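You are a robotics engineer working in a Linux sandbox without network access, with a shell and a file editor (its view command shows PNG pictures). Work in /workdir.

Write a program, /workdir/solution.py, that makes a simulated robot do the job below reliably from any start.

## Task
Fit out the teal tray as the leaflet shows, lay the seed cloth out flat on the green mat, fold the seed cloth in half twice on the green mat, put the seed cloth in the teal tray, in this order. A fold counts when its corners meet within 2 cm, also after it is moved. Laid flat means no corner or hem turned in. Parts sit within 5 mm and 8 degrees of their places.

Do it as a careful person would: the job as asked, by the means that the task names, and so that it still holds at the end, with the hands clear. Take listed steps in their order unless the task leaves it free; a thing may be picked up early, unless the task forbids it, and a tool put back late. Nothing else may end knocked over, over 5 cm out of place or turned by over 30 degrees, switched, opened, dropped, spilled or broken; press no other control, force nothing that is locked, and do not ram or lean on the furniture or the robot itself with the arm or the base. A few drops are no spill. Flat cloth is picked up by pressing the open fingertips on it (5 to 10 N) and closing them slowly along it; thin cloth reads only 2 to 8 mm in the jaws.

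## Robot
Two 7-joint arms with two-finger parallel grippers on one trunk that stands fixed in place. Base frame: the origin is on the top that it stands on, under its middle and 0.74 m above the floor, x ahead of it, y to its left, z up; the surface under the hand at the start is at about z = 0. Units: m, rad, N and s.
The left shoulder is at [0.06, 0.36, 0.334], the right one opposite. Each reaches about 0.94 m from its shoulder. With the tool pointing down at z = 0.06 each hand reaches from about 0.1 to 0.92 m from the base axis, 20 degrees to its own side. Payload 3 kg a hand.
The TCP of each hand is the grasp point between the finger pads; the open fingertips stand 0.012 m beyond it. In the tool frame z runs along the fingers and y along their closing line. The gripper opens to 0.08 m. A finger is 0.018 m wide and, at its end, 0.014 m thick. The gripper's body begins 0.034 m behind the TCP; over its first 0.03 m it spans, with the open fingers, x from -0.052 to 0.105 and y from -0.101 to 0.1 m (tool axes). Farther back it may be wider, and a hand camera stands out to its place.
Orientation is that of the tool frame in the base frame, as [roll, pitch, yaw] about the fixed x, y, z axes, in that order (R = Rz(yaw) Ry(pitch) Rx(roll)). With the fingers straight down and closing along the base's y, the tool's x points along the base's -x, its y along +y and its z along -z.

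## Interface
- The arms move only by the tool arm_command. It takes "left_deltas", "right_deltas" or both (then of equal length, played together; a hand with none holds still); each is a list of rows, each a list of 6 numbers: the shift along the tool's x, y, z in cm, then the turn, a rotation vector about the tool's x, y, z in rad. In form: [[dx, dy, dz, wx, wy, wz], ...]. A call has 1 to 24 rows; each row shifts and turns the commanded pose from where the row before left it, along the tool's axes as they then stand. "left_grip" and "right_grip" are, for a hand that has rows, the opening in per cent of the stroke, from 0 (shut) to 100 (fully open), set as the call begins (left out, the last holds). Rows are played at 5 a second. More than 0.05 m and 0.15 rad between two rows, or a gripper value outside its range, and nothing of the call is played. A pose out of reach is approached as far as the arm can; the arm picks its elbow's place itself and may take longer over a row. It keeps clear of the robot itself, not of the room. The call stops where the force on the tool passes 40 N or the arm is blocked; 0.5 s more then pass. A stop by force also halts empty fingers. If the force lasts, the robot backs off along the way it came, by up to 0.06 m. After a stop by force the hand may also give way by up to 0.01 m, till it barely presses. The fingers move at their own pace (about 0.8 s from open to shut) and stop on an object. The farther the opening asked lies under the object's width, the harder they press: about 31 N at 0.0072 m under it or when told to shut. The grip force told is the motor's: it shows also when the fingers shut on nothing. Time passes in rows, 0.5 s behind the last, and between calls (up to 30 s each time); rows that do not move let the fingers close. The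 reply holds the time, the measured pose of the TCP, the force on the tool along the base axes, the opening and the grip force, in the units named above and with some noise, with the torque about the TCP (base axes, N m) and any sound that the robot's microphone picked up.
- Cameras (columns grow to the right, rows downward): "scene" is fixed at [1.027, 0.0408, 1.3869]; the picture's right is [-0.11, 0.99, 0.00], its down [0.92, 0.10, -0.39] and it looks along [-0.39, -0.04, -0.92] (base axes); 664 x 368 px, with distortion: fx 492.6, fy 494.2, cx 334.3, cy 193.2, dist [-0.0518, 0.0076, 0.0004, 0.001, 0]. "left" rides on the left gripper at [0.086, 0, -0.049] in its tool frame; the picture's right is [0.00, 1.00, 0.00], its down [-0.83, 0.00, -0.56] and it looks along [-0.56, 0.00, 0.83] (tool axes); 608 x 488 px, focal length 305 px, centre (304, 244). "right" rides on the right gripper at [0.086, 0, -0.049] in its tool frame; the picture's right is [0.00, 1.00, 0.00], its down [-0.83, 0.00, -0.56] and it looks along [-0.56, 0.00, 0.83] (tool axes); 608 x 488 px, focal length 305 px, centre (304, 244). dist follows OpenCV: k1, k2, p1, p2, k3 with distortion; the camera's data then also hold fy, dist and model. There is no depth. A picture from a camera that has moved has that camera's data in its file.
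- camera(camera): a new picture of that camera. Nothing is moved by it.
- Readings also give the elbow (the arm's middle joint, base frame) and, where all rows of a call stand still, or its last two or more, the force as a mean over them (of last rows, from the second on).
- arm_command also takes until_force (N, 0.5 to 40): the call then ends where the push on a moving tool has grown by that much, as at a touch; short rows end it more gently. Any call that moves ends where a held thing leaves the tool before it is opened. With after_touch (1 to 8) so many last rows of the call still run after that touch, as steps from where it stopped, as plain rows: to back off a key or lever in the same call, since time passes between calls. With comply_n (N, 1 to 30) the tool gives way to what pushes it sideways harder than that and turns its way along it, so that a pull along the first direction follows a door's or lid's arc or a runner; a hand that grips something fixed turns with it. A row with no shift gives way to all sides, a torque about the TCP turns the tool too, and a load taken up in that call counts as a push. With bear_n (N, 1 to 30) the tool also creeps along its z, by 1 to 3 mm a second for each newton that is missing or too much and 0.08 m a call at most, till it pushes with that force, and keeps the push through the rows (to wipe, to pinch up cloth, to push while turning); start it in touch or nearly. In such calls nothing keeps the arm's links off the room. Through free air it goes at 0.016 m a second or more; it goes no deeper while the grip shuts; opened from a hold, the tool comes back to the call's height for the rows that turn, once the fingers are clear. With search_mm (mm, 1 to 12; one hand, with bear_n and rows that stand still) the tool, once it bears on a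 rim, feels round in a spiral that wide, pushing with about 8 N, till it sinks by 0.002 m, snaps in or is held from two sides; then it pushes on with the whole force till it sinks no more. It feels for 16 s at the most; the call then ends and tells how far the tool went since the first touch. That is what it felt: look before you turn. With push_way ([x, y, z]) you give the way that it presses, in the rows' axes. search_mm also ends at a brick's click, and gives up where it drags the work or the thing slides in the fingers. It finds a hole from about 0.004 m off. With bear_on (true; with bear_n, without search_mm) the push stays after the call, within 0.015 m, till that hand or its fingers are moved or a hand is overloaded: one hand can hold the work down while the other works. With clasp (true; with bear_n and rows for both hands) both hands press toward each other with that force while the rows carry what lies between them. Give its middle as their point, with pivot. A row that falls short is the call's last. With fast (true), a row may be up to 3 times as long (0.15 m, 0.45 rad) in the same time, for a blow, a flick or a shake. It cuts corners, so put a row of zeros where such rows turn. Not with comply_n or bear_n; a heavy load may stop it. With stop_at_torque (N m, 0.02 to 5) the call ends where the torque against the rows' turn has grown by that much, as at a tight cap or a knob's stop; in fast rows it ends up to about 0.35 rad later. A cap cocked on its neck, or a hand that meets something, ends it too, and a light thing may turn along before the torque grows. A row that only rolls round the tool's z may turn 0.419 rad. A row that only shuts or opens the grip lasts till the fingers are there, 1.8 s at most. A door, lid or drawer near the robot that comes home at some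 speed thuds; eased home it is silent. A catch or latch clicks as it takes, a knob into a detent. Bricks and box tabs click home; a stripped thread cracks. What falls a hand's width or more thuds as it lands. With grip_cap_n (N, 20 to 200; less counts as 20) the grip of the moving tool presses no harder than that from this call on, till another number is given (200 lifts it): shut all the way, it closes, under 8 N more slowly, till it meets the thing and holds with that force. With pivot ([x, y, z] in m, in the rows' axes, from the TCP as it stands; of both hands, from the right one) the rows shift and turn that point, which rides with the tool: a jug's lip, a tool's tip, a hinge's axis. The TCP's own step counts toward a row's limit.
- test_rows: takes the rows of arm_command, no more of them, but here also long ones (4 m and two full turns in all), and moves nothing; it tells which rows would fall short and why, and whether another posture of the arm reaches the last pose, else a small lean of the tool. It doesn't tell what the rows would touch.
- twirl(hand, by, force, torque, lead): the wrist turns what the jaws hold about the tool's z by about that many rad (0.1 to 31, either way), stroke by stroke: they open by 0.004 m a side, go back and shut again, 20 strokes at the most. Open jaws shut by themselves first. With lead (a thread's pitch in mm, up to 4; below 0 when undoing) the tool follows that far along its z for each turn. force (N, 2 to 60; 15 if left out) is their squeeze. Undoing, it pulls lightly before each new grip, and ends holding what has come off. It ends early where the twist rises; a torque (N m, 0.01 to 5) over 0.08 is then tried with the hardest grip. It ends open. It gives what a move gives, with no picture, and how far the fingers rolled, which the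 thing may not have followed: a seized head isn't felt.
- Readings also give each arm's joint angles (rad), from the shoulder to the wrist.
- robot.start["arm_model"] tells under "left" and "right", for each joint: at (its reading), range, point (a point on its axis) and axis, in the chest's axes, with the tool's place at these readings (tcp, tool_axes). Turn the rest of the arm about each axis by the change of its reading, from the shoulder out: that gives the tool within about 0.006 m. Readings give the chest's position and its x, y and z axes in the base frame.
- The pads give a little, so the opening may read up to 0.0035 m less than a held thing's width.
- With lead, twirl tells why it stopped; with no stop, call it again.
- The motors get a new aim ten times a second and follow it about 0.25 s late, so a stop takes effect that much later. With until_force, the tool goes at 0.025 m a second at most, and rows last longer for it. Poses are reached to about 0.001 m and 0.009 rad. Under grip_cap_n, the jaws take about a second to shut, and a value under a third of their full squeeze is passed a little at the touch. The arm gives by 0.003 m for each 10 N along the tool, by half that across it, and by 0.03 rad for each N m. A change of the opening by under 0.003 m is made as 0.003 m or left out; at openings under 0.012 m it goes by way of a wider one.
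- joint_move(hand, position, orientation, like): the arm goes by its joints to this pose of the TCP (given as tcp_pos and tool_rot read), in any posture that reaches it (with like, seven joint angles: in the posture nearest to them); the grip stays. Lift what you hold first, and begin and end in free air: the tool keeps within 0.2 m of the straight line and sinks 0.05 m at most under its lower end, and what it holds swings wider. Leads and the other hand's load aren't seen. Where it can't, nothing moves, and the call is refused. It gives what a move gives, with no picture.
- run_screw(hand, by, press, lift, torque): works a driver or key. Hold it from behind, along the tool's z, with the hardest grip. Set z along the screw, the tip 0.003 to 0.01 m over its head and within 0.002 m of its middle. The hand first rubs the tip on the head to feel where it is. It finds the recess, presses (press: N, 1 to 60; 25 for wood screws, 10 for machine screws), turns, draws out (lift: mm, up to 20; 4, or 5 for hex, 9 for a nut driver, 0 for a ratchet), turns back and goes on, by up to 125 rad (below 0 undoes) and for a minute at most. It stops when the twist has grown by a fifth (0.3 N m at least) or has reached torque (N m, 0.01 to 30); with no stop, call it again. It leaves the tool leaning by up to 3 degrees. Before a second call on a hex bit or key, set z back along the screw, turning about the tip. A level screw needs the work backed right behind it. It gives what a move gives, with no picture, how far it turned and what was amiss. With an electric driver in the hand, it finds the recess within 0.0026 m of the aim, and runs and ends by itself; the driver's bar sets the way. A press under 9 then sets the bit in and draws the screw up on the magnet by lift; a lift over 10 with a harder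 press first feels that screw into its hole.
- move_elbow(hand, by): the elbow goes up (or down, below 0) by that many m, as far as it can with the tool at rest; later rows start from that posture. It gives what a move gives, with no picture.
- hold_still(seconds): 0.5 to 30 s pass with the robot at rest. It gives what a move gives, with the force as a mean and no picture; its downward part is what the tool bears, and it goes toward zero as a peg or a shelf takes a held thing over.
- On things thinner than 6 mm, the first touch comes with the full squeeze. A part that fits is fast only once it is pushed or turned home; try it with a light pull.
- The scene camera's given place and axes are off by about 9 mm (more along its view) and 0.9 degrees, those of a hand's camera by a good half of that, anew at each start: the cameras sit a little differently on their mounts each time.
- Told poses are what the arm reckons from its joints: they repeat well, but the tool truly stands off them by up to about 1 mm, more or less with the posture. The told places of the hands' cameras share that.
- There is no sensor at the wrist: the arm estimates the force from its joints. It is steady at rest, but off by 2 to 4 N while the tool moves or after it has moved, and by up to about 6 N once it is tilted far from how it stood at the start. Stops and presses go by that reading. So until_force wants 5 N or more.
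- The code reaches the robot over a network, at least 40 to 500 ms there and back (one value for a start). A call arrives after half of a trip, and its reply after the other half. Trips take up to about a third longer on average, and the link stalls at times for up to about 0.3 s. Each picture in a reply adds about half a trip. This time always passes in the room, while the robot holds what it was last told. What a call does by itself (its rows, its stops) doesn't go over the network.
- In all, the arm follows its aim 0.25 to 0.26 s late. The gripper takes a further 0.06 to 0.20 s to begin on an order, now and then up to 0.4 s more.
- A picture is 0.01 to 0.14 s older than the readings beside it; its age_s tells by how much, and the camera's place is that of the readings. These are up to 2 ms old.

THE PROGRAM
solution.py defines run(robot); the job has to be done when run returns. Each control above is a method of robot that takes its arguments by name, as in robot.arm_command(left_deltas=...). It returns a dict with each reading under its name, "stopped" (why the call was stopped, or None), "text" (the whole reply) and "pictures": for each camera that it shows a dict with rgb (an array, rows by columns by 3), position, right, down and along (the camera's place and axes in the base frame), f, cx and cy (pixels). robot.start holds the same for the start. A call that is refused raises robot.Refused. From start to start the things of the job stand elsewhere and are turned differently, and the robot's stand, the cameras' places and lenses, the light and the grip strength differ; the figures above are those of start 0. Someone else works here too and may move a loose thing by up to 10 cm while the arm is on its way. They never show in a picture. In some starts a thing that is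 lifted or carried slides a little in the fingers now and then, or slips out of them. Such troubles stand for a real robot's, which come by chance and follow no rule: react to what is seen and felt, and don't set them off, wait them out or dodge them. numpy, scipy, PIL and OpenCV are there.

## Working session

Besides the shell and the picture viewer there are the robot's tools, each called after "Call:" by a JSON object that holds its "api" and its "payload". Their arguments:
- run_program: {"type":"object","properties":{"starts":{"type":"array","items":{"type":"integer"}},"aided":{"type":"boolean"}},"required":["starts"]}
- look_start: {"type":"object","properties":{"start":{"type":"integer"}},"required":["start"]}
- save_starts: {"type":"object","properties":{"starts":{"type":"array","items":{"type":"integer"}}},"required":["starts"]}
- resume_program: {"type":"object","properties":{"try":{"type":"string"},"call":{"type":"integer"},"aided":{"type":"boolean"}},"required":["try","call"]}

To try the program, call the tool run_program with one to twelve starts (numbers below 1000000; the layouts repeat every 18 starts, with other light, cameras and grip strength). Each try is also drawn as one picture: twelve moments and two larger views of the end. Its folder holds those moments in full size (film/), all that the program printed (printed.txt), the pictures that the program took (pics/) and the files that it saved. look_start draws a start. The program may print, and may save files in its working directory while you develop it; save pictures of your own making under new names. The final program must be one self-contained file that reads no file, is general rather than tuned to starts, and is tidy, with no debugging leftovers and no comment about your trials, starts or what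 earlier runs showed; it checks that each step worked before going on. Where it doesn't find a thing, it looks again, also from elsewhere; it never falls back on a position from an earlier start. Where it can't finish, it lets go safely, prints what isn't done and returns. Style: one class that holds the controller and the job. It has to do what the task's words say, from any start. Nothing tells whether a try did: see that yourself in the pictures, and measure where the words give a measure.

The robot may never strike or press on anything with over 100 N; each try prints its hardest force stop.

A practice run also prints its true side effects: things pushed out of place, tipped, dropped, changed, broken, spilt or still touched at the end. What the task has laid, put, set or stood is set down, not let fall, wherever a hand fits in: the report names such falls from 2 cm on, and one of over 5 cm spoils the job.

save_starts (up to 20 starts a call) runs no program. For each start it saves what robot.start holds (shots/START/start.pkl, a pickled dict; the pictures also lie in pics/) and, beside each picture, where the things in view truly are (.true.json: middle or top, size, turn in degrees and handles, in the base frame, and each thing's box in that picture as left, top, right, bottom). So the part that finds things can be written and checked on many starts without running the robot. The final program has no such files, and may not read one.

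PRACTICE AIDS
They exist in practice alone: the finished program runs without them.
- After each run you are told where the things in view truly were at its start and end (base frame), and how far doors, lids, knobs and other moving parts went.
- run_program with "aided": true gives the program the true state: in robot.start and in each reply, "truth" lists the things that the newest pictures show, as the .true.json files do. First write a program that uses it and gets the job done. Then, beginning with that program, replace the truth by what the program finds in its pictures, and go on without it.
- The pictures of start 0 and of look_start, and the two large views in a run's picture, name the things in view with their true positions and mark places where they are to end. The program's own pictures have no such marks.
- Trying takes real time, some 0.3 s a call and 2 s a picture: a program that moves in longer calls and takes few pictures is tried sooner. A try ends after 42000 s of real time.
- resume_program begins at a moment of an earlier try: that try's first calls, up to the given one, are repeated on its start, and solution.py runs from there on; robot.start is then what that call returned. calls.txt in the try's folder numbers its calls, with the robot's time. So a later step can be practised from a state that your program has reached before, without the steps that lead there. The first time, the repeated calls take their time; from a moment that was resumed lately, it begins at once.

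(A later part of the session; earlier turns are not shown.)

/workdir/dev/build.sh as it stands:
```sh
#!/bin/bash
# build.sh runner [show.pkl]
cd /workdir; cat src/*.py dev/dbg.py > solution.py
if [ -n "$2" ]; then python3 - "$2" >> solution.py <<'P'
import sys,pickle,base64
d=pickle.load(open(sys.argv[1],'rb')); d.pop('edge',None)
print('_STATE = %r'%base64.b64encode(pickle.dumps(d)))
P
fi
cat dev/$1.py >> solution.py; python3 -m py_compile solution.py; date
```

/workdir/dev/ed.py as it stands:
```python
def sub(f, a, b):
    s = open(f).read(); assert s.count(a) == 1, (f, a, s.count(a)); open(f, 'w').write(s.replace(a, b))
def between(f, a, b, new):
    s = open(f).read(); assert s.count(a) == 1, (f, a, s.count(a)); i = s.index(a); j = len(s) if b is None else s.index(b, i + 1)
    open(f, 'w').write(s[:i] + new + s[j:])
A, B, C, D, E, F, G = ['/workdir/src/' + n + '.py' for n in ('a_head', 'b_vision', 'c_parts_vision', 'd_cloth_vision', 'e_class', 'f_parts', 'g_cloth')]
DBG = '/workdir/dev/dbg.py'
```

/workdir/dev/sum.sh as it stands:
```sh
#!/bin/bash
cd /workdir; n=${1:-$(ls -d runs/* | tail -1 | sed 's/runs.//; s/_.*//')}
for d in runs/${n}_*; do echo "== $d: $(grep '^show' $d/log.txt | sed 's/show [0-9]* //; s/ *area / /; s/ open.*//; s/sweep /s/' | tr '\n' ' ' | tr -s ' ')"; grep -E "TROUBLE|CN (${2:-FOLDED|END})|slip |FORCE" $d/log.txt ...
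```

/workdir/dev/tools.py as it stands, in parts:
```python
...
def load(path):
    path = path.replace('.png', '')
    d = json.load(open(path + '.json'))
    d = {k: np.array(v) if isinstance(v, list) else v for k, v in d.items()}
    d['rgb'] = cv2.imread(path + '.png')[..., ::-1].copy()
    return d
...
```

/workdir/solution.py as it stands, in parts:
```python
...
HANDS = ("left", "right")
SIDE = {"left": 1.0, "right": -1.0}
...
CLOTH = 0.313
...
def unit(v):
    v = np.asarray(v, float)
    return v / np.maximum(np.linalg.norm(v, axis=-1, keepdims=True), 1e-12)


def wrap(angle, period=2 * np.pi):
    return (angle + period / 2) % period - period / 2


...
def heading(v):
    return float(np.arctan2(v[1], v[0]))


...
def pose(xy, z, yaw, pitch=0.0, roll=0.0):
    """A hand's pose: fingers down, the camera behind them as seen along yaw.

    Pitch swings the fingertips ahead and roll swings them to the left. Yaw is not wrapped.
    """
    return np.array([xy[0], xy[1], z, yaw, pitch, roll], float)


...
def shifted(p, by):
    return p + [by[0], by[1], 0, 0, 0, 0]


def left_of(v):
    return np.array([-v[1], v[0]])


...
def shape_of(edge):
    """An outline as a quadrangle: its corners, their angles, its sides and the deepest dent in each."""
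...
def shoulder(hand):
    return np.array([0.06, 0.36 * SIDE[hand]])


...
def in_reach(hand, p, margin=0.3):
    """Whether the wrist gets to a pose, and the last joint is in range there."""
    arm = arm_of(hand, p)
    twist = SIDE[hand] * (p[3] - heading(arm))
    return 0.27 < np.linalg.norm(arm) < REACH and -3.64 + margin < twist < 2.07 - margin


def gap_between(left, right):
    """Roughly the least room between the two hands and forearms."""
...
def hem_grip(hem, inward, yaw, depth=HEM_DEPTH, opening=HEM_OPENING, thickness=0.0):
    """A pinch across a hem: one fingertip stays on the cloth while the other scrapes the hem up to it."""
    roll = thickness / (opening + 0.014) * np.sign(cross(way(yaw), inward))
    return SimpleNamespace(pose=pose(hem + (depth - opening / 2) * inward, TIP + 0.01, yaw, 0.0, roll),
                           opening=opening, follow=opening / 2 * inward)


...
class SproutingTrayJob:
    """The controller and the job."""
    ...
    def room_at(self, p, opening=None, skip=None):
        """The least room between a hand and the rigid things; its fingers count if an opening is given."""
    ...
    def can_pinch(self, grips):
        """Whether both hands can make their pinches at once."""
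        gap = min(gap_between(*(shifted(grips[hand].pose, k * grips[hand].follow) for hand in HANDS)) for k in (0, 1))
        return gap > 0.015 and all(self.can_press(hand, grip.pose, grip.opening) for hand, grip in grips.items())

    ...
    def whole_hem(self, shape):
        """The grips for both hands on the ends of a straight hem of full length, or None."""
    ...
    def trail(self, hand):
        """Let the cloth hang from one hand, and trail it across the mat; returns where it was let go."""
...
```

```bash
cd /workdir; cat > /tmp/t.py <<'E'
import sys; sys.path.insert(0,'/workdir')
import pickle, numpy as np, glob, os
os.chdir('/tmp')
import solution as S
from solution import *
for f in ['052_start1/show_05','052_start1/show_09','052_start1/show_14','052_start1/show_20','052_start14/show_10','052_start14/show_15','052_start13/show_03']:
    d=pickle.load(open('/workdir/runs/'+f+'.pkl','rb'))
    j=S.SproutingTrayJob.__new__(S.SproutingTrayJob); j.__dict__.update(d); j.misses=[]
    shape=S.shape_of(d['edge']); print(f, j.mat[:2].round(3))
    for k, order in product(range(4), (1, -1)):
        along, length = unit(shape.sides[k]), shape.lengths[k]
        swing = wrap(np.pi / 2 - heading(order * along))
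        grips = {hand: hem_grip(shape.corners[k] + (length / 2 + order * SIDE[hand] * (length / 2 - 0.02)) * along, left_of(along), -swing - SIDE[hand] * np.pi / 2) for hand in HANDS}
        askew = np.abs(unit(shape.sides[[k - 1, (k + 1) % 4]]) @ along).sum()
        if abs(length-CLOTH)<0.018 and abs(swing)<2:
            gap = min(gap_between(*(shifted(grips[hand].pose, k * grips[hand].follow) for hand in HANDS)) for k in (0, 1))
            print('  ',k,order,'sw %.2f askew %.2f gap %.3f'%(swing,askew,gap),[(h[0],g.pose[[0,1,3]].round(2).tolist(),bool(in_reach(h,g.pose)),round(float(np.linalg.norm(g.pose[:2]-shoulder(h))),2),round(float(j.room_at(g.pose,g.opening)),3)) for h,g in grips.items()])
E
python3 /tmp/t.py
```

```text
052_start1/show_05 [0.51  0.004]
   0 1 sw -1.56 askew 0.08 gap 0.051 [('l', [0.4, 0.13, -0.01], True, 0.41, 0.025), ('r', [0.66, 0.13, 3.13], True, 0.78, 0.025)]
   0 -1 sw 1.58 askew 0.08 gap 0.002 [('l', [0.66, 0.13, -3.15], True, 0.65, 0.025), ('r', [0.4, 0.13, -0.01], True, 0.59, 0.025)]
   2 1 sw 1.40 askew 0.28 gap 0.075 [('l', [0.67, -0.07, -2.97], True, 0.75, 0.04), ('r', [0.4, -0.12, 0.17], True, 0.42, 0.021)]
   2 -1 sw -1.74 askew 0.28 gap -0.016 [('l', [0.4, -0.12, 0.17], True, 0.59, 0.021), ('r', [0.67, -0.07, 3.31], True, 0.67, 0.04)]
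052_start1/show_09 [0.51  0.004]
   1 1 sw 1.52 askew 0.13 gap 0.064 [('l', [0.67, -0.11, -3.09], True, 0.77, 0.04), ('r', [0.39, -0.13, 0.05], True, 0.4, 0.005)]
   1 -1 sw -1.62 askew 0.13 gap 0.004 [('l', [0.39, -0.13, 0.05], True, 0.59, 0.005), ('r', [0.67, -0.11, 3.19], True, 0.65, 0.04)]
   3 1 sw -1.51 askew 0.08 gap 0.060 [('l', [0.4, 0.12, -0.06], True, 0.41, 0.025), ('r', [0.67, 0.1, 3.08], True, 0.76, 0.025)]
   3 -1 sw 1.63 askew 0.08 gap 0.000 [('l', [0.67, 0.1, -3.2], True, 0.66, 0.025), ('r', [0.4, 0.12, -0.06], True, 0.59, 0.025)]
052_start1/show_14 [0.51  0.004]
   1 1 sw 1.57 askew 0.02 gap 0.053 [('l', [0.67, -0.12, -3.14], True, 0.77, 0.04), ('r', [0.39, -0.12, -0.0], True, 0.41, 0.01)]
   1 -1 sw -1.57 askew 0.02 gap 0.011 [('l', [0.39, -0.12, -0.0], True, 0.58, 0.01), ('r', [0.67, -0.12, 3.14], True, 0.66, 0.04)]
   3 1 sw -1.60 askew 0.07 gap 0.044 [('l', [0.4, 0.11, 0.03], True, 0.42, 0.025), ('r', [0.67, 0.12, 3.17], True, 0.77, 0.025)]
   3 -1 sw 1.54 askew 0.07 gap 0.015 [('l', [0.67, 0.12, -3.11], True, 0.66, 0.025), ('r', [0.4, 0.11, 0.03], True, 0.58, 0.025)]
052_start1/show_20 [0.51  0.004]
   0 1 sw -1.53 askew 0.09 gap 0.060 [('l', [0.39, 0.12, -0.04], True, 0.41, 0.025), ('r', [0.67, 0.11, 3.1], True, 0.77, 0.025)]
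   0 -1 sw 1.61 askew 0.09 gap 0.003 [('l', [0.67, 0.11, -3.19], True, 0.66, 0.025), ('r', [0.39, 0.12, -0.04], True, 0.59, 0.025)]
   2 1 sw 1.51 askew 0.13 gap 0.065 [('l', [0.66, -0.11, -3.08], True, 0.77, 0.04), ('r', [0.39, -0.13, 0.06], True, 0.4, 0.009)]
   2 -1 sw -1.64 askew 0.13 gap -0.001 [('l', [0.39, -0.13, 0.06], True, 0.59, 0.009), ('r', [0.66, -0.11, 3.21], True, 0.65, 0.04)]
052_start14/show_10 [0.51  0.005]
   1 1 sw 1.61 askew 0.01 gap 0.048 [('l', [0.66, -0.14, -3.18], True, 0.78, 0.03), ('r', [0.39, -0.13, -0.04], True, 0.4, 0.01)]
   1 -1 sw -1.53 askew 0.01 gap 0.013 [('l', [0.39, -0.13, -0.04], True, 0.59, 0.01), ('r', [0.66, -0.14, 3.1], True, 0.64, 0.03)]
   3 1 sw -1.53 askew 0.01 gap 0.055 [('l', [0.4, 0.12, -0.04], True, 0.42, 0.025), ('r', [0.67, 0.11, 3.1], True, 0.77, 0.025)]
   3 -1 sw 1.61 askew 0.01 gap 0.002 [('l', [0.67, 0.11, -3.18], True, 0.66, 0.025), ('r', [0.4, 0.12, -0.04], True, 0.59, 0.025)]
052_start14/show_15 [0.51  0.005]
   1 1 sw 1.58 askew 0.02 gap 0.054 [('l', [0.66, -0.12, -3.15], True, 0.77, 0.03), ('r', [0.38, -0.12, -0.01], True, 0.4, 0.008)]
   1 -1 sw -1.56 askew 0.02 gap 0.013 [('l', [0.38, -0.12, -0.01], True, 0.58, 0.008), ('r', [0.66, -0.12, 3.13], True, 0.64, 0.03)]
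   3 1 sw -1.55 askew 0.02 gap 0.055 [('l', [0.39, 0.12, -0.02], True, 0.4, 0.022), ('r', [0.66, 0.12, 3.12], True, 0.77, 0.025)]
   3 -1 sw 1.59 askew 0.02 gap 0.005 [('l', [0.66, 0.12, -3.16], True, 0.64, 0.025), ('r', [0.39, 0.12, -0.02], True, 0.59, 0.022)]
052_start13/show_03 [0.51  0.005]
   0 -1 sw -0.06 askew 0.62 gap 0.163 [('l', [0.41, 0.13, -1.51], True, 0.42, 0.025), ('r', [0.43, -0.15, 1.63], True, 0.43, 0.005)]
   2 1 sw 0.21 askew 0.09 gap 0.157 [('l', [0.67, 0.06, -1.78], True, 0.68, 0.043), ('r', [0.62, -0.2, 1.36], True, 0.58, 0.008)]
   3 1 sw -1.33 askew 0.32 gap 0.081 [('l', [0.41, 0.14, -0.24], True, 0.42, 0.025), ('r', [0.67, 0.07, 2.9], True, 0.75, 0.033)]
   3 -1 sw 1.81 askew 0.32 gap -0.029 [('l', [0.67, 0.07, -3.38], True, 0.67, 0.033), ('r', [0.41, 0.14, -0.24], True, 0.61, 0.025)]
```

```bash
cd /workdir; cat > /tmp/e.py <<'E'
import sys; sys.path.insert(0,'/workdir/dev')
from ed import *
between(G, '    def whole_hem(self', '    def trail(self', '''    def whole_hem(self, shape):
        """The grips for both hands near the ends of a straight hem of full length, or None."""
        options = []
        for k, order, insets in product(range(4), (1, -1), product((0.02, 0.035, 0.05, 0.065), repeat=2)):
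            along, length = unit(shape.sides[k]), shape.lengths[k]
            swing = wrap(np.pi / 2 - heading(order * along))
            askew = np.abs(unit(shape.sides[[k - 1, (k + 1) % 4]]) @ along).sum()
            if abs(length - CLOTH) < 0.018 and shape.dents[k][0] < 0.02 and askew < 0.45 and abs(swing) < 2.0:
                grips = {hand: hem_grip(shape.corners[k] + (length / 2 + order * SIDE[hand] * (length / 2 - inset)) * along,
                                        left_of(along), -swing - SIDE[hand] * np.pi / 2) for hand, inset in zip(HANDS, insets)}
                options.append((askew + 0.2 * abs(swing) + 5 * sum(insets), grips))
        return next((grips for _, grips in sorted(options, key=lambda option: option[0]) if self.can_pinch(grips)), None)

''')
E
python3 /tmp/e.py; dev/build.sh r_all; python3 - <<'E'
import sys; sys.path.insert(0,'/workdir')
import pickle, numpy as np, glob, os, time
os.chdir('/tmp')
import solution as S
for f in ['052_start1/show_05','052_start1/show_06','052_start1/show_09','052_start1/show_14','052_start1/show_20','052_start14/show_10','052_start14/show_15','052_start12/show_09','052_start9/show_03','052_start13/show_03','052_start13/show_05','052_start7/show_04','052_start0/show_09']:
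    d=pickle.load(open('/workdir/runs/'+f+'.pkl','rb'))
    j=S.SproutingTrayJob.__new__(S.SproutingTrayJob); j.__dict__.update(d); j.misses=[]
    t=time.time(); sh=S.shape_of(d['edge']); g=j.whole_hem(sh)
    print(f, round(sh.area,2), np.round(sh.lengths*1000), None if g is None else {h:np.round(x.pose[[0,1,3]],2).tolist() for h,x in g.items()}, round(time.time()-t,2))
E
```

```text
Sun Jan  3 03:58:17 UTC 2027
052_start1/show_05 0.81 [306. 274. 311. 219.] {'left': [0.43, 0.13, -0.01], 'right': [0.66, 0.13, 3.13]} 0.03
052_start1/show_06 0.79 [304. 220. 309. 263.] {'left': [0.68, -0.08, -3.04], 'right': [0.41, -0.1, 0.11]} 0.01
052_start1/show_09 0.84 [272. 317. 238. 310.] {'left': [0.41, 0.12, -0.06], 'right': [0.67, 0.1, 3.08]} 0.02
052_start1/show_14 0.83 [247. 317. 258. 313.] {'left': [0.41, 0.11, 0.03], 'right': [0.67, 0.12, 3.17]} 0.03
052_start1/show_20 0.87 [313. 280. 312. 246.] {'left': [0.42, 0.12, -0.04], 'right': [0.67, 0.11, 3.1]} 0.04
052_start14/show_10 0.9 [273. 311. 274. 308.] {'left': [0.41, 0.12, -0.04], 'right': [0.67, 0.11, 3.1]} 0.02
052_start14/show_15 0.88 [271. 315. 267. 309.] {'left': [0.42, 0.12, -0.02], 'right': [0.66, 0.12, 3.12]} 0.04
052_start12/show_09 0.73 [241. 297. 271. 227.] None 0.05
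052_start9/show_03 0.79 [184. 296. 308. 280.] {'left': [0.66, -0.03, -2.72], 'right': [0.43, -0.13, 0.42]} 0.01
052_start13/show_03 0.84 [318. 217. 312. 302.] {'left': [0.67, 0.06, -1.78], 'right': [0.62, -0.19, 1.36]} 0.01
052_start13/show_05 0.78 [298. 223. 301. 260.] {'left': [0.66, -0.08, -3.06], 'right': [0.4, -0.1, 0.08]} 0.01
052_start7/show_04 0.7 [125. 278. 308. 305.] None 0.0
052_start0/show_09 0.95 [284. 308. 309. 304.] {'left': [0.67, 0.15, -1.64], 'right': [0.65, -0.12, 1.51]} 0.01
```

Call:
{"api": "run_program", "payload": {"starts": [1,2,4,6,7,8,10,11,14,15,16,17], "aided": true}}

```text
start 1: the program ran to its end; ended at 769 s after 394 calls; force stops 0; side effects: none; picture: runs/053_start1/film.png
truly, at the start (base frame, m): teal tray middle [0.537, 0.33, 0.016], turned 84.0 degrees; bamboo lath middle [0.475, -0.436, 0.006], turned -90.0 degrees; bamboo lath middle [0.56, -0.337, 0.022], turned 90.0 degrees; bamboo lath middle [0.56, -0.283, 0.022], turned 90.0 degrees; bamboo lath middle [0.457, -0.2, 0.01], turned 90.0 degrees; white seed label middle [0.391, -0.28, 0.049], turned 90.0 degrees; seed cloth middle [0.449, -0.056, 0.022], its own corners [[0.538, -0.081, 0.011], [0.474, -0.035, 0.001], [0.375, -0.03, 0.001], [0.477, -0.103, 0.001]], 15% lying open; green mat top [0.51, 0.005, 0.0], turned 90.0 degrees; teal tray top [0.544, 0.33, 0.016], turned 84.0 degrees; parts board middle [0.53, -0.31, 0.014], turned 90.0 degrees
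truly, at the end (base frame, m): teal tray middle [0.537, 0.329, 0.016], turned 84.0 degrees; bamboo lath middle [0.536, 0.251, 0.01], turned -95.0 degrees; bamboo lath middle [0.545, 0.354, 0.01], turned 84.0 degrees; bamboo lath middle [0.549, 0.406, 0.01], turned 84.0 degrees; bamboo lath middle [0.539, 0.302, 0.01], turned 84.0 degrees; white seed label middle [0.422, 0.341, 0.053], turned 84.0 degrees; seed cloth middle [0.552, 0.322, 0.021], its own corners [[0.623, 0.249, 0.029], [0.608, 0.237, 0.017], [0.608, 0.234, 0.02], [0.613, 0.234, 0.021]], 26% lying open; green mat top [0.51, 0.005, 0.0], turned 90.0 degrees; teal tray top [0.544, 0.329, 0.016], turned 84.0 degrees; parts board middle [0.53, -0.31, 0.014], turned 90.0 degrees
Stopped, because the tray was not found. Not done: put the cloth in the tray.

start 2: the program ran to its end; ended at 782 s after 398 calls; force stops 0; side effects: none; picture: runs/053_start2/film.png
truly, at the start (base frame, m): teal tray middle [0.536, 0.38, 0.016], turned 88.0 degrees; bamboo lath middle [0.459, -0.391, 0.006], turned -82.0 degrees; bamboo lath middle [0.56, -0.287, 0.022], turned 90.0 degrees; bamboo lath middle [0.56, -0.233, 0.022], turned 90.0 degrees; bamboo lath middle [0.537, -0.169, 0.022], turned -90.0 degrees; white seed label middle [0.391, -0.23, 0.049], turned 90.0 degrees; seed cloth middle [0.506, 0.066, 0.024], its own corners [[0.611, 0.073, 0.005], [0.519, 0.092, 0.001], [0.425, 0.088, 0.001], [0.503, 0.024, 0.001]], 16% lying open; green mat top [0.51, 0.055, 0.0], turned 90.0 degrees; teal tray top [0.542, 0.38, 0.016], turned 88.0 degrees; parts board middle [0.53, -0.26, 0.014], turned 90.0 degrees
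truly, at the end (base frame, m): teal tray middle [0.534, 0.382, 0.016], turned 88.0 degrees; bamboo lath middle [0.537, 0.304, 0.01], turned -92.0 degrees; bamboo lath middle [0.54, 0.356, 0.01], turned 88.0 degrees; bamboo lath middle [0.545, 0.46, 0.01], turned 87.0 degrees; bamboo lath middle [0.542, 0.408, 0.01], turned 88.0 degrees; white seed label middle [0.421, 0.386, 0.053], turned 88.0 degrees; seed cloth middle [0.552, 0.375, 0.021], its own corners [[0.619, 0.291, 0.017], [0.617, 0.31, 0.033], [0.619, 0.293, 0.026], [0.619, 0.298, 0.021]], 25% lying open; green mat top [0.51, 0.055, 0.0], turned 90.0 degrees; teal tray top [0.541, 0.381, 0.016], turned 88.0 degrees; parts board middle [0.53, -0.261, 0.014], turned 90.0 degrees
Stopped, because the tray was not found. Not done: put the cloth in the tray.

start 4: the program ran to its end; ended at 1155 s after 567 calls; force stops 0; side effects: none; picture: runs/053_start4/film.png
truly, at the start (base frame, m): teal tray middle [0.522, 0.372, 0.016], turned 94.0 degrees; bamboo lath middle [0.356, -0.233, 0.006], turned 4.0 degrees; bamboo lath middle [0.56, -0.287, 0.022], turned 90.0 degrees; bamboo lath middle [0.56, -0.233, 0.022], turned 90.0 degrees; bamboo lath middle [0.577, -0.146, 0.012], turned 175.0 degrees; white seed label middle [0.391, -0.23, 0.049], turned 90.0 degrees; seed cloth middle [0.447, 0.104, 0.026], its own corners [[0.55, 0.122, 0.013], [0.466, 0.117, 0.001], [0.357, 0.12, 0.001], [0.464, 0.063, 0.04]], 15% lying open; green mat top [0.51, 0.055, 0.0], turned 90.0 degrees; teal tray top [0.528, 0.372, 0.016], turned 94.0 degrees; parts board middle [0.53, -0.26, 0.014], turned 90.0 degrees
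truly, at the end (base frame, m): teal tray middle [0.521, 0.375, 0.016], turned 94.0 degrees; bamboo lath middle [0.53, 0.349, 0.01], turned 94.0 degrees; bamboo lath middle [0.532, 0.298, 0.01], turned -86.0 degrees; bamboo lath middle [0.523, 0.453, 0.01], turned 93.0 degrees; bamboo lath middle [0.526, 0.402, 0.01], turned -86.0 degrees; white seed label middle [0.406, 0.368, 0.053], turned 94.0 degrees; seed cloth middle [0.54, 0.046, 0.003], its own corners [[0.594, -0.119, 0.001], [0.614, -0.107, 0.002], [0.616, 0.208, 0.001], [0.627, 0.188, 0.001]], 51% lying open; green mat top [0.51, 0.055, 0.0], turned 90.0 degrees; teal tray top [0.528, 0.375, 0.016], turned 94.0 degrees; parts board middle [0.53, -0.26, 0.014], turned 90.0 degrees; leaflet middle [0.176, 0.078, 0.133], turned 85.0 degrees
Stopped, because a fold did not come out square. Not done: fold the cloth twice; put the cloth in the tray.

start 6: the program ran to its end; ended at 797 s after 486 calls; force stops 0; side effects: none; picture: runs/053_start6/film.png
truly, at the start (base frame, m): teal tray middle [0.542, 0.334, 0.016], turned 89.0 degrees; bamboo lath middle [0.52, -0.45, 0.011], turned 40.0 degrees; bamboo lath middle [0.563, -0.325, 0.022], turned 94.0 degrees; bamboo lath middle [0.559, -0.271, 0.022], turned 94.0 degrees; bamboo lath middle [0.582, -0.175, 0.011], turned 85.0 degrees; white seed label middle [0.391, -0.279, 0.049], turned 94.0 degrees; seed cloth middle [0.52, 0.046, 0.025], its own corners [[0.619, 0.007, 0.027], [0.556, 0.053, 0.001], [0.426, 0.064, 0.001], [0.55, 0.011, 0.037]], 15% lying open; teal tray top [0.549, 0.334, 0.016], turned 89.0 degrees; parts board middle [0.531, -0.3, 0.014], turned 94.0 degrees
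truly, at the end (base frame, m): teal tray middle [0.542, 0.335, 0.016], turned 89.0 degrees; bamboo lath middle [0.547, 0.258, 0.01], turned 89.0 degrees; bamboo lath middle [0.547, 0.309, 0.01], turned -91.0 degrees; bamboo lath middle [0.55, 0.361, 0.01], turned -91.0 degrees; bamboo lath middle [0.55, 0.413, 0.01], turned 89.0 degrees; white seed label middle [0.428, 0.335, 0.053], turned 89.0 degrees; seed cloth middle [0.563, 0.324, 0.023], its own corners [[0.635, 0.236, 0.024], [0.635, 0.267, 0.029], [0.635, 0.252, 0.027], [0.633, 0.252, 0.025]], 25% lying open; green mat top [0.51, 0.005, 0.0], turned 90.0 degrees; teal tray top [0.548, 0.335, 0.016], turned 89.0 degrees; parts board middle [0.531, -0.3, 0.014], turned 94.0 degrees
Stopped, because the tray was not found. Not done: put the cloth in the tray.

start 7: the program ran to its end; ended at 889 s after 495 calls; force stops 4, the hardest at 40 N; side effects: none; picture: runs/053_start7/film.png
truly, at the start (base frame, m): teal tray middle [0.508, 0.233, 0.016], turned 88.0 degrees; bamboo lath middle [0.456, -0.515, 0.018], turned 108.0 degrees; bamboo lath middle [0.548, -0.435, 0.022], turned 89.0 degrees; bamboo lath middle [0.549, -0.381, 0.022], turned 89.0 degrees; bamboo lath middle [0.512, -0.314, 0.022], turned 94.0 degrees; white seed label middle [0.381, -0.374, 0.049], turned 89.0 degrees; seed cloth middle [0.515, -0.073, 0.024], its own corners [[0.618, -0.055, 0.026], [0.548, -0.05, 0.001], [0.447, -0.044, 0.001], [0.551, -0.106, 0.001]], 15% lying open; green mat top [0.51, -0.095, 0.0], turned 90.0 degrees; teal tray top [0.515, 0.232, 0.016], turned 88.0 degrees; parts board middle [0.519, -0.408, 0.014], turned 89.0 degrees; leaflet middle [0.195, -0.077, 0.133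], turned 90.0 degrees
truly, at the end (base frame, m): teal tray middle [0.508, 0.233, 0.016], turned 88.0 degrees; bamboo lath middle [0.513, 0.207, 0.01], turned -92.0 degrees; bamboo lath middle [0.517, 0.31, 0.01], turned 88.0 degrees; bamboo lath middle [0.511, 0.155, 0.01], turned 88.0 degrees; bamboo lath middle [0.515, 0.259, 0.01], turned 88.0 degrees; white seed label middle [0.393, 0.235, 0.053], turned 88.0 degrees; seed cloth middle [0.531, -0.091, 0.004], its own corners [[0.58, 0.08, 0.003], [0.612, 0.045, 0.001], [0.602, -0.259, 0.003], [0.606, -0.229, 0.005]], 50% lying open; green mat top [0.51, -0.095, 0.0], turned 90.0 degrees; teal tray top [0.515, 0.232, 0.016], turned 88.0 degrees; parts board middle [0.519, -0.405, 0.014], turned 88.0 degrees; leaflet middle [0.195, -0.077, 0.133], turned 90.0 degrees
Stopped, because a fold did not come out square. Not done: fold the cloth twice; put the cloth in the tray.

start 8: the program ran to its end; ended at 819 s after 462 calls; force stops 0; side effects: none; picture: runs/053_start8/film.png
truly, at the start (base frame, m): teal tray middle [0.53, 0.331, 0.016], turned 84.0 degrees; bamboo lath middle [0.58, -0.466, 0.016], turned 148.0 degrees; bamboo lath middle [0.547, -0.345, 0.022], turned 94.0 degrees; bamboo lath middle [0.543, -0.291, 0.022], turned 94.0 degrees; bamboo lath middle [0.599, -0.211, 0.016], turned 101.0 degrees; white seed label middle [0.374, -0.3, 0.049], turned 94.0 degrees; seed cloth middle [0.433, 0.049, 0.026], its own corners [[0.541, 0.042, 0.011], [0.457, 0.052, 0.002], [0.346, 0.091, 0.001], [0.447, 0.005, 0.024]], 15% lying open; green mat top [0.51, 0.005, 0.0], turned 90.0 degrees; teal tray top [0.537, 0.33, 0.016], turned 84.0 degrees; parts board middle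 [0.515, -0.32, 0.014], turned 94.0 degrees; leaflet middle [0.196, -0.021, 0.133], turned 81.0 degrees
truly, at the end (base frame, m): teal tray middle [0.53, 0.333, 0.016], turned 84.0 degrees; bamboo lath middle [0.528, 0.255, 0.01], turned -96.0 degrees; bamboo lath middle [0.534, 0.307, 0.01], turned -96.0 degrees; bamboo lath middle [0.544, 0.41, 0.01], turned -96.0 degrees; bamboo lath middle [0.54, 0.358, 0.01], turned 84.0 degrees; white seed label middle [0.415, 0.344, 0.053], turned 82.0 degrees; seed cloth middle [0.546, 0.01, 0.003], its own corners [[0.602, -0.152, 0.001], [0.619, -0.141, 0.01], [0.62, 0.169, 0.001], [0.624, 0.159, 0.002]], 50% lying open; green mat top [0.51, 0.005, 0.0], turned 90.0 degrees; teal tray top [0.537, 0.332, 0.016], turned 84.0 degrees; parts board middle [0.515, -0.32, 0.014], turned 94.0 degrees; leaflet middle [0.196, -0.021, 0.133], turned 81.0 degrees
Stopped, because a fold did not come out square. Not done: fold the cloth twice; put the cloth in the tray.

start 10: the program ran to its end; ended at 639 s after 342 calls; force stops 0; side effects: none; picture: runs/053_start10/film.png
truly, at the start (base frame, m): teal tray middle [0.533, 0.38, 0.016], turned 90.0 degrees; bamboo lath middle [0.497, -0.38, 0.006], turned -90.0 degrees; bamboo lath middle [0.56, -0.287, 0.022], turned 90.0 degrees; bamboo lath middle [0.56, -0.233, 0.022], turned 90.0 degrees; bamboo lath middle [0.326, -0.303, 0.006], turned -13.0 degrees; white seed label middle [0.391, -0.23, 0.049], turned 90.0 degrees; seed cloth middle [0.478, 0.079, 0.027], its own corners [[0.579, 0.058, 0.011], [0.503, 0.089, 0.001], [0.398, 0.093, 0.001], [0.481, 0.034, 0.029]], 14% lying open; teal tray top [0.54, 0.38, 0.016], turned 90.0 degrees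; parts board middle [0.53, -0.26, 0.014], turned 90.0 degrees
truly, at the end (base frame, m): teal tray middle [0.532, 0.381, 0.016], turned 90.0 degrees; bamboo lath middle [0.539, 0.303, 0.01], turned 90.0 degrees; bamboo lath middle [0.539, 0.408, 0.01], turned -90.0 degrees; bamboo lath middle [0.538, 0.46, 0.01], turned 90.0 degrees; bamboo lath middle [0.539, 0.355, 0.01], turned 90.0 degrees; white seed label middle [0.417, 0.381, 0.053], turned 90.0 degrees; seed cloth middle [0.544, 0.087, 0.002], its own corners [[0.612, -0.076, 0.001], [0.621, 0.237, 0.001], [0.607, 0.247, 0.001], [0.61, -0.064, 0.016]], 50% lying open; green mat top [0.51, 0.055, 0.0], turned 90.0 degrees; teal tray top [0.539, 0.381, 0.016], turned 90.0 degrees; parts board middle [0.53, -0.26, 0.014], turned 90.0 degrees; leaflet middle [0.183, 0.067, 0.133], turned 87.0 degrees
Stopped, because the cloth lies out of reach for the second fold. Not done: fold the cloth twice; put the cloth in the tray.

start 11: the program ran to its end; ended at 673 s after 367 calls; force stops 0; side effects: none; picture: runs/053_start11/film.png
truly, at the start (base frame, m): teal tray middle [0.529, 0.371, 0.016], turned 83.0 degrees; bamboo lath middle [0.586, -0.407, 0.006], turned -100.0 degrees; bamboo lath middle [0.56, -0.287, 0.022], turned 90.0 degrees; bamboo lath middle [0.56, -0.233, 0.022], turned 90.0 degrees; bamboo lath middle [0.56, -0.179, 0.022], turned 90.0 degrees; white seed label middle [0.391, -0.23, 0.049], turned 90.0 degrees; seed cloth middle [0.515, 0.068, 0.025], its own corners [[0.613, 0.069, 0.009], [0.547, 0.085, 0.001], [0.436, 0.126, 0.001], [0.526, 0.015, 0.001]], 16% lying open; green mat top [0.51, 0.055, 0.0], turned 90.0 degrees; teal tray top [0.536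, 0.371, 0.016], turned 83.0 degrees; parts board middle [0.53, -0.26, 0.014], turned 90.0 degrees
truly, at the end (base frame, m): teal tray middle [0.529, 0.375, 0.016], turned 83.0 degrees; bamboo lath middle [0.526, 0.297, 0.01], turned -97.0 degrees; bamboo lath middle [0.533, 0.349, 0.01], turned 83.0 degrees; bamboo lath middle [0.541, 0.4, 0.01], turned 83.0 degrees; bamboo lath middle [0.548, 0.451, 0.01], turned 82.0 degrees; white seed label middle [0.415, 0.389, 0.053], turned 83.0 degrees; seed cloth middle [0.541, 0.375, 0.022], its own corners [[0.594, 0.288, 0.019], [0.602, 0.299, 0.017], [0.6, 0.294, 0.018], [0.566, 0.288, 0.02]], 25% lying open; green mat top [0.51, 0.055, 0.0], turned 90.0 degrees; teal tray top [0.536, 0.374, 0.016], turned 83.0 degrees; parts board middle [0.53, -0.26, 0.014], turned 90.0 degrees
Stopped, because the tray was not found. Not done: put the cloth in the tray.

start 14: the program ran to its end; ended at 663 s after 383 calls; force stops 1, the hardest at 40 N; side effects: none; picture: runs/053_start14/film.png
truly, at the start (base frame, m): teal tray middle [0.507, 0.321, 0.016], turned 87.0 degrees; bamboo lath middle [0.511, -0.497, 0.011], turned 165.0 degrees; bamboo lath middle [0.546, -0.349, 0.022], turned 88.0 degrees; bamboo lath middle [0.548, -0.295, 0.022], turned 88.0 degrees; bamboo lath middle [0.549, -0.241, 0.022], turned 88.0 degrees; seed cloth middle [0.446, 0.018, 0.025], its own corners [[0.547, 0.01, 0.008], [0.459, 0.01, 0.001], [0.386, 0.028, 0.001], [0.476, -0.001, 0.039]], 16% lying open; green mat top [0.51, 0.005, 0.0], turned 90.0 degrees; teal tray top [0.514, 0.321, 0.016], turned 87.0 degrees; parts board middle [0.517, -0.321, 0.014], turned 88.0 degrees; leaflet middle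 [0.194, -0.019, 0.133], turned 93.0 degrees
truly, at the end (base frame, m): teal tray middle [0.507, 0.323, 0.016], turned 87.0 degrees; bamboo lath middle [0.507, 0.245, 0.01], turned -94.0 degrees; bamboo lath middle [0.509, 0.297, 0.01], turned 87.0 degrees; bamboo lath middle [0.513, 0.349, 0.01], turned 86.0 degrees; bamboo lath middle [0.517, 0.4, 0.01], turned 86.0 degrees; white seed label middle [0.39, 0.329, 0.053], turned 87.0 degrees; seed cloth middle [0.525, 0.318, 0.021], its own corners [[0.587, 0.232, 0.017], [0.588, 0.234, 0.021], [0.588, 0.232, 0.022], [0.594, 0.248, 0.027]], 25% lying open; green mat top [0.51, 0.005, 0.0], turned 90.0 degrees; teal tray top [0.513, 0.323, 0.016], turned 87.0 degrees; parts board middle [0.517, -0.321, 0.014], turned 88.0 degrees
Stopped, because the tray was not found. Not done: put the cloth in the tray.

start 15: the program ran to its end; ended at 714 s after 390 calls; force stops 0; side effects: none; picture: runs/053_start15/film.png
truly, at the start (base frame, m): teal tray middle [0.512, 0.328, 0.016], turned 88.0 degrees; bamboo lath middle [0.503, -0.438, 0.014], turned 105.0 degrees; bamboo lath middle [0.534, -0.343, 0.022], turned 88.0 degrees; bamboo lath middle [0.536, -0.289, 0.022], turned 88.0 degrees; bamboo lath middle [0.587, -0.211, 0.013], turned 111.0 degrees; white seed label middle [0.367, -0.281, 0.049], turned 88.0 degrees; seed cloth middle [0.535, -0.025, 0.021], its own corners [[0.628, 0.011, 0.011], [0.568, 0.001, 0.001], [0.45, -0.004, 0.002], [0.571, -0.075, 0.001]], 16% lying open; green mat top [0.51, 0.005, 0.0], turned 90.0 degrees; teal tray top [0.519, 0.328, 0.016], turned 88.0 degrees; parts board middle [0.505, -0.315, 0.014], turned 88.0 degrees
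truly, at the end (base frame, m): teal tray middle [0.512, 0.329, 0.016], turned 88.0 degrees; bamboo lath middle [0.516, 0.251, 0.01], turned 88.0 degrees; bamboo lath middle [0.518, 0.303, 0.01], turned 88.0 degrees; bamboo lath middle [0.52, 0.355, 0.01], turned 88.0 degrees; bamboo lath middle [0.52, 0.407, 0.01], turned 88.0 degrees; white seed label middle [0.397, 0.335, 0.053], turned 88.0 degrees; seed cloth middle [0.529, 0.324, 0.021], its own corners [[0.599, 0.244, 0.019], [0.599, 0.245, 0.017], [0.601, 0.259, 0.03], [0.599, 0.246, 0.021]], 25% lying open; green mat top [0.51, 0.005, 0.0], turned 90.0 degrees; teal tray top [0.519, 0.328, 0.016], turned 88.0 degrees; parts board middle [0.505, -0.315, 0.014], turned 88.0 degrees
Stopped, because the tray was not found. Not done: put the cloth in the tray.

start 16: the program ran to its end; ended at 703 s after 396 calls; force stops 0; side effects: none; picture: runs/053_start16/film.png
truly, at the start (base frame, m): teal tray middle [0.529, 0.32, 0.016], turned 88.0 degrees; bamboo lath middle [0.556, -0.466, 0.01], turned 117.0 degrees; bamboo lath middle [0.544, -0.342, 0.022], turned 88.0 degrees; bamboo lath middle [0.546, -0.288, 0.022], turned 88.0 degrees; bamboo lath middle [0.548, -0.234, 0.022], turned 88.0 degrees; white seed label middle [0.377, -0.28, 0.049], turned 88.0 degrees; seed cloth middle [0.512, 0.004, 0.025], its own corners [[0.61, 0.024, 0.013], [0.527, 0.016, 0.001], [0.417, 0.003, 0.001], [0.543, -0.028, 0.033]], 14% lying open; green mat top [0.51, 0.005, 0.0], turned 90.0 degrees; teal tray top [0.536, 0.32, 0.016], turned 88.0 degrees; parts board middle [0.515, -0.314, 0.014], turned 88.0 degrees
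truly, at the end (base frame, m): teal tray middle [0.529, 0.321, 0.016], turned 88.0 degrees; bamboo lath middle [0.534, 0.244, 0.01], turned 88.0 degrees; bamboo lath middle [0.535, 0.296, 0.01], turned 88.0 degrees; bamboo lath middle [0.536, 0.347, 0.01], turned 88.0 degrees; bamboo lath middle [0.539, 0.399, 0.01], turned 88.0 degrees; white seed label middle [0.415, 0.324, 0.053], turned 88.0 degrees; seed cloth middle [0.548, 0.312, 0.022], its own corners [[0.614, 0.246, 0.031], [0.61, 0.234, 0.027], [0.608, 0.233, 0.022], [0.602, 0.212, 0.021]], 25% lying open; green mat top [0.51, 0.005, 0.0], turned 90.0 degrees; teal tray top [0.536, 0.321, 0.016], turned 88.0 degrees; parts board middle [0.515, -0.314, 0.014], turned 88.0 degrees
Stopped, because the tray was not found. Not done: put the cloth in the tray.

start 17: the program ran to its end; ended at 738 s after 429 calls; force stops 0; side effects: none; picture: runs/053_start17/film.png
truly, at the start (base frame, m): teal tray middle [0.522, 0.37, 0.016], turned 86.0 degrees; bamboo lath middle [0.461, -0.39, 0.012], turned -86.0 degrees; bamboo lath middle [0.539, -0.297, 0.022], turned 95.0 degrees; bamboo lath middle [0.535, -0.243, 0.022], turned 95.0 degrees; bamboo lath middle [0.529, -0.156, 0.006], turned -85.0 degrees; white seed label middle [0.366, -0.255, 0.049], turned 95.0 degrees; seed cloth middle [0.513, 0.03, 0.025], its own corners [[0.621, 0.017, 0.031], [0.548, 0.04, 0.001], [0.424, 0.037, 0.001], [0.541, 0.002, 0.033]], 15% lying open; green mat top [0.51, 0.055, 0.0], turned 90.0 degrees; teal tray top [0.529, 0.37, 0.016], turned 86.0 degrees; parts board middle [0.507, -0.273, 0.014], turned 95.0 degrees; leaflet middle [0.189, 0.063, 0.133], turned 84.0 degrees
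truly, at the end (base frame, m): teal tray middle [0.522, 0.37, 0.016], turned 86.0 degrees; bamboo lath middle [0.527, 0.344, 0.01], turned 86.0 degrees; bamboo lath middle [0.524, 0.291, 0.01], turned 86.0 degrees; bamboo lath middle [0.535, 0.447, 0.01], turned 86.0 degrees; bamboo lath middle [0.53, 0.395, 0.01], turned -94.0 degrees; white seed label middle [0.407, 0.377, 0.053], turned 86.0 degrees; seed cloth middle [0.536, 0.07, 0.004], its own corners [[0.597, 0.122, 0.015], [0.611, -0.05, 0.022], [0.61, -0.09, 0.001], [0.612, 0.221, 0.001]], 49% lying open; green mat top [0.51, 0.055, 0.0], turned 90.0 degrees; teal tray top [0.529, 0.37, 0.016], turned 86.0 degrees; parts board middle [0.507, -0.273, 0.014], turned 95.0 degrees; leaflet middle [0.189, 0.063, 0.133], turned 84.0 degrees
Stopped, because a fold did not come out square. Not done: fold the cloth twice; put the cloth in the tray.
```

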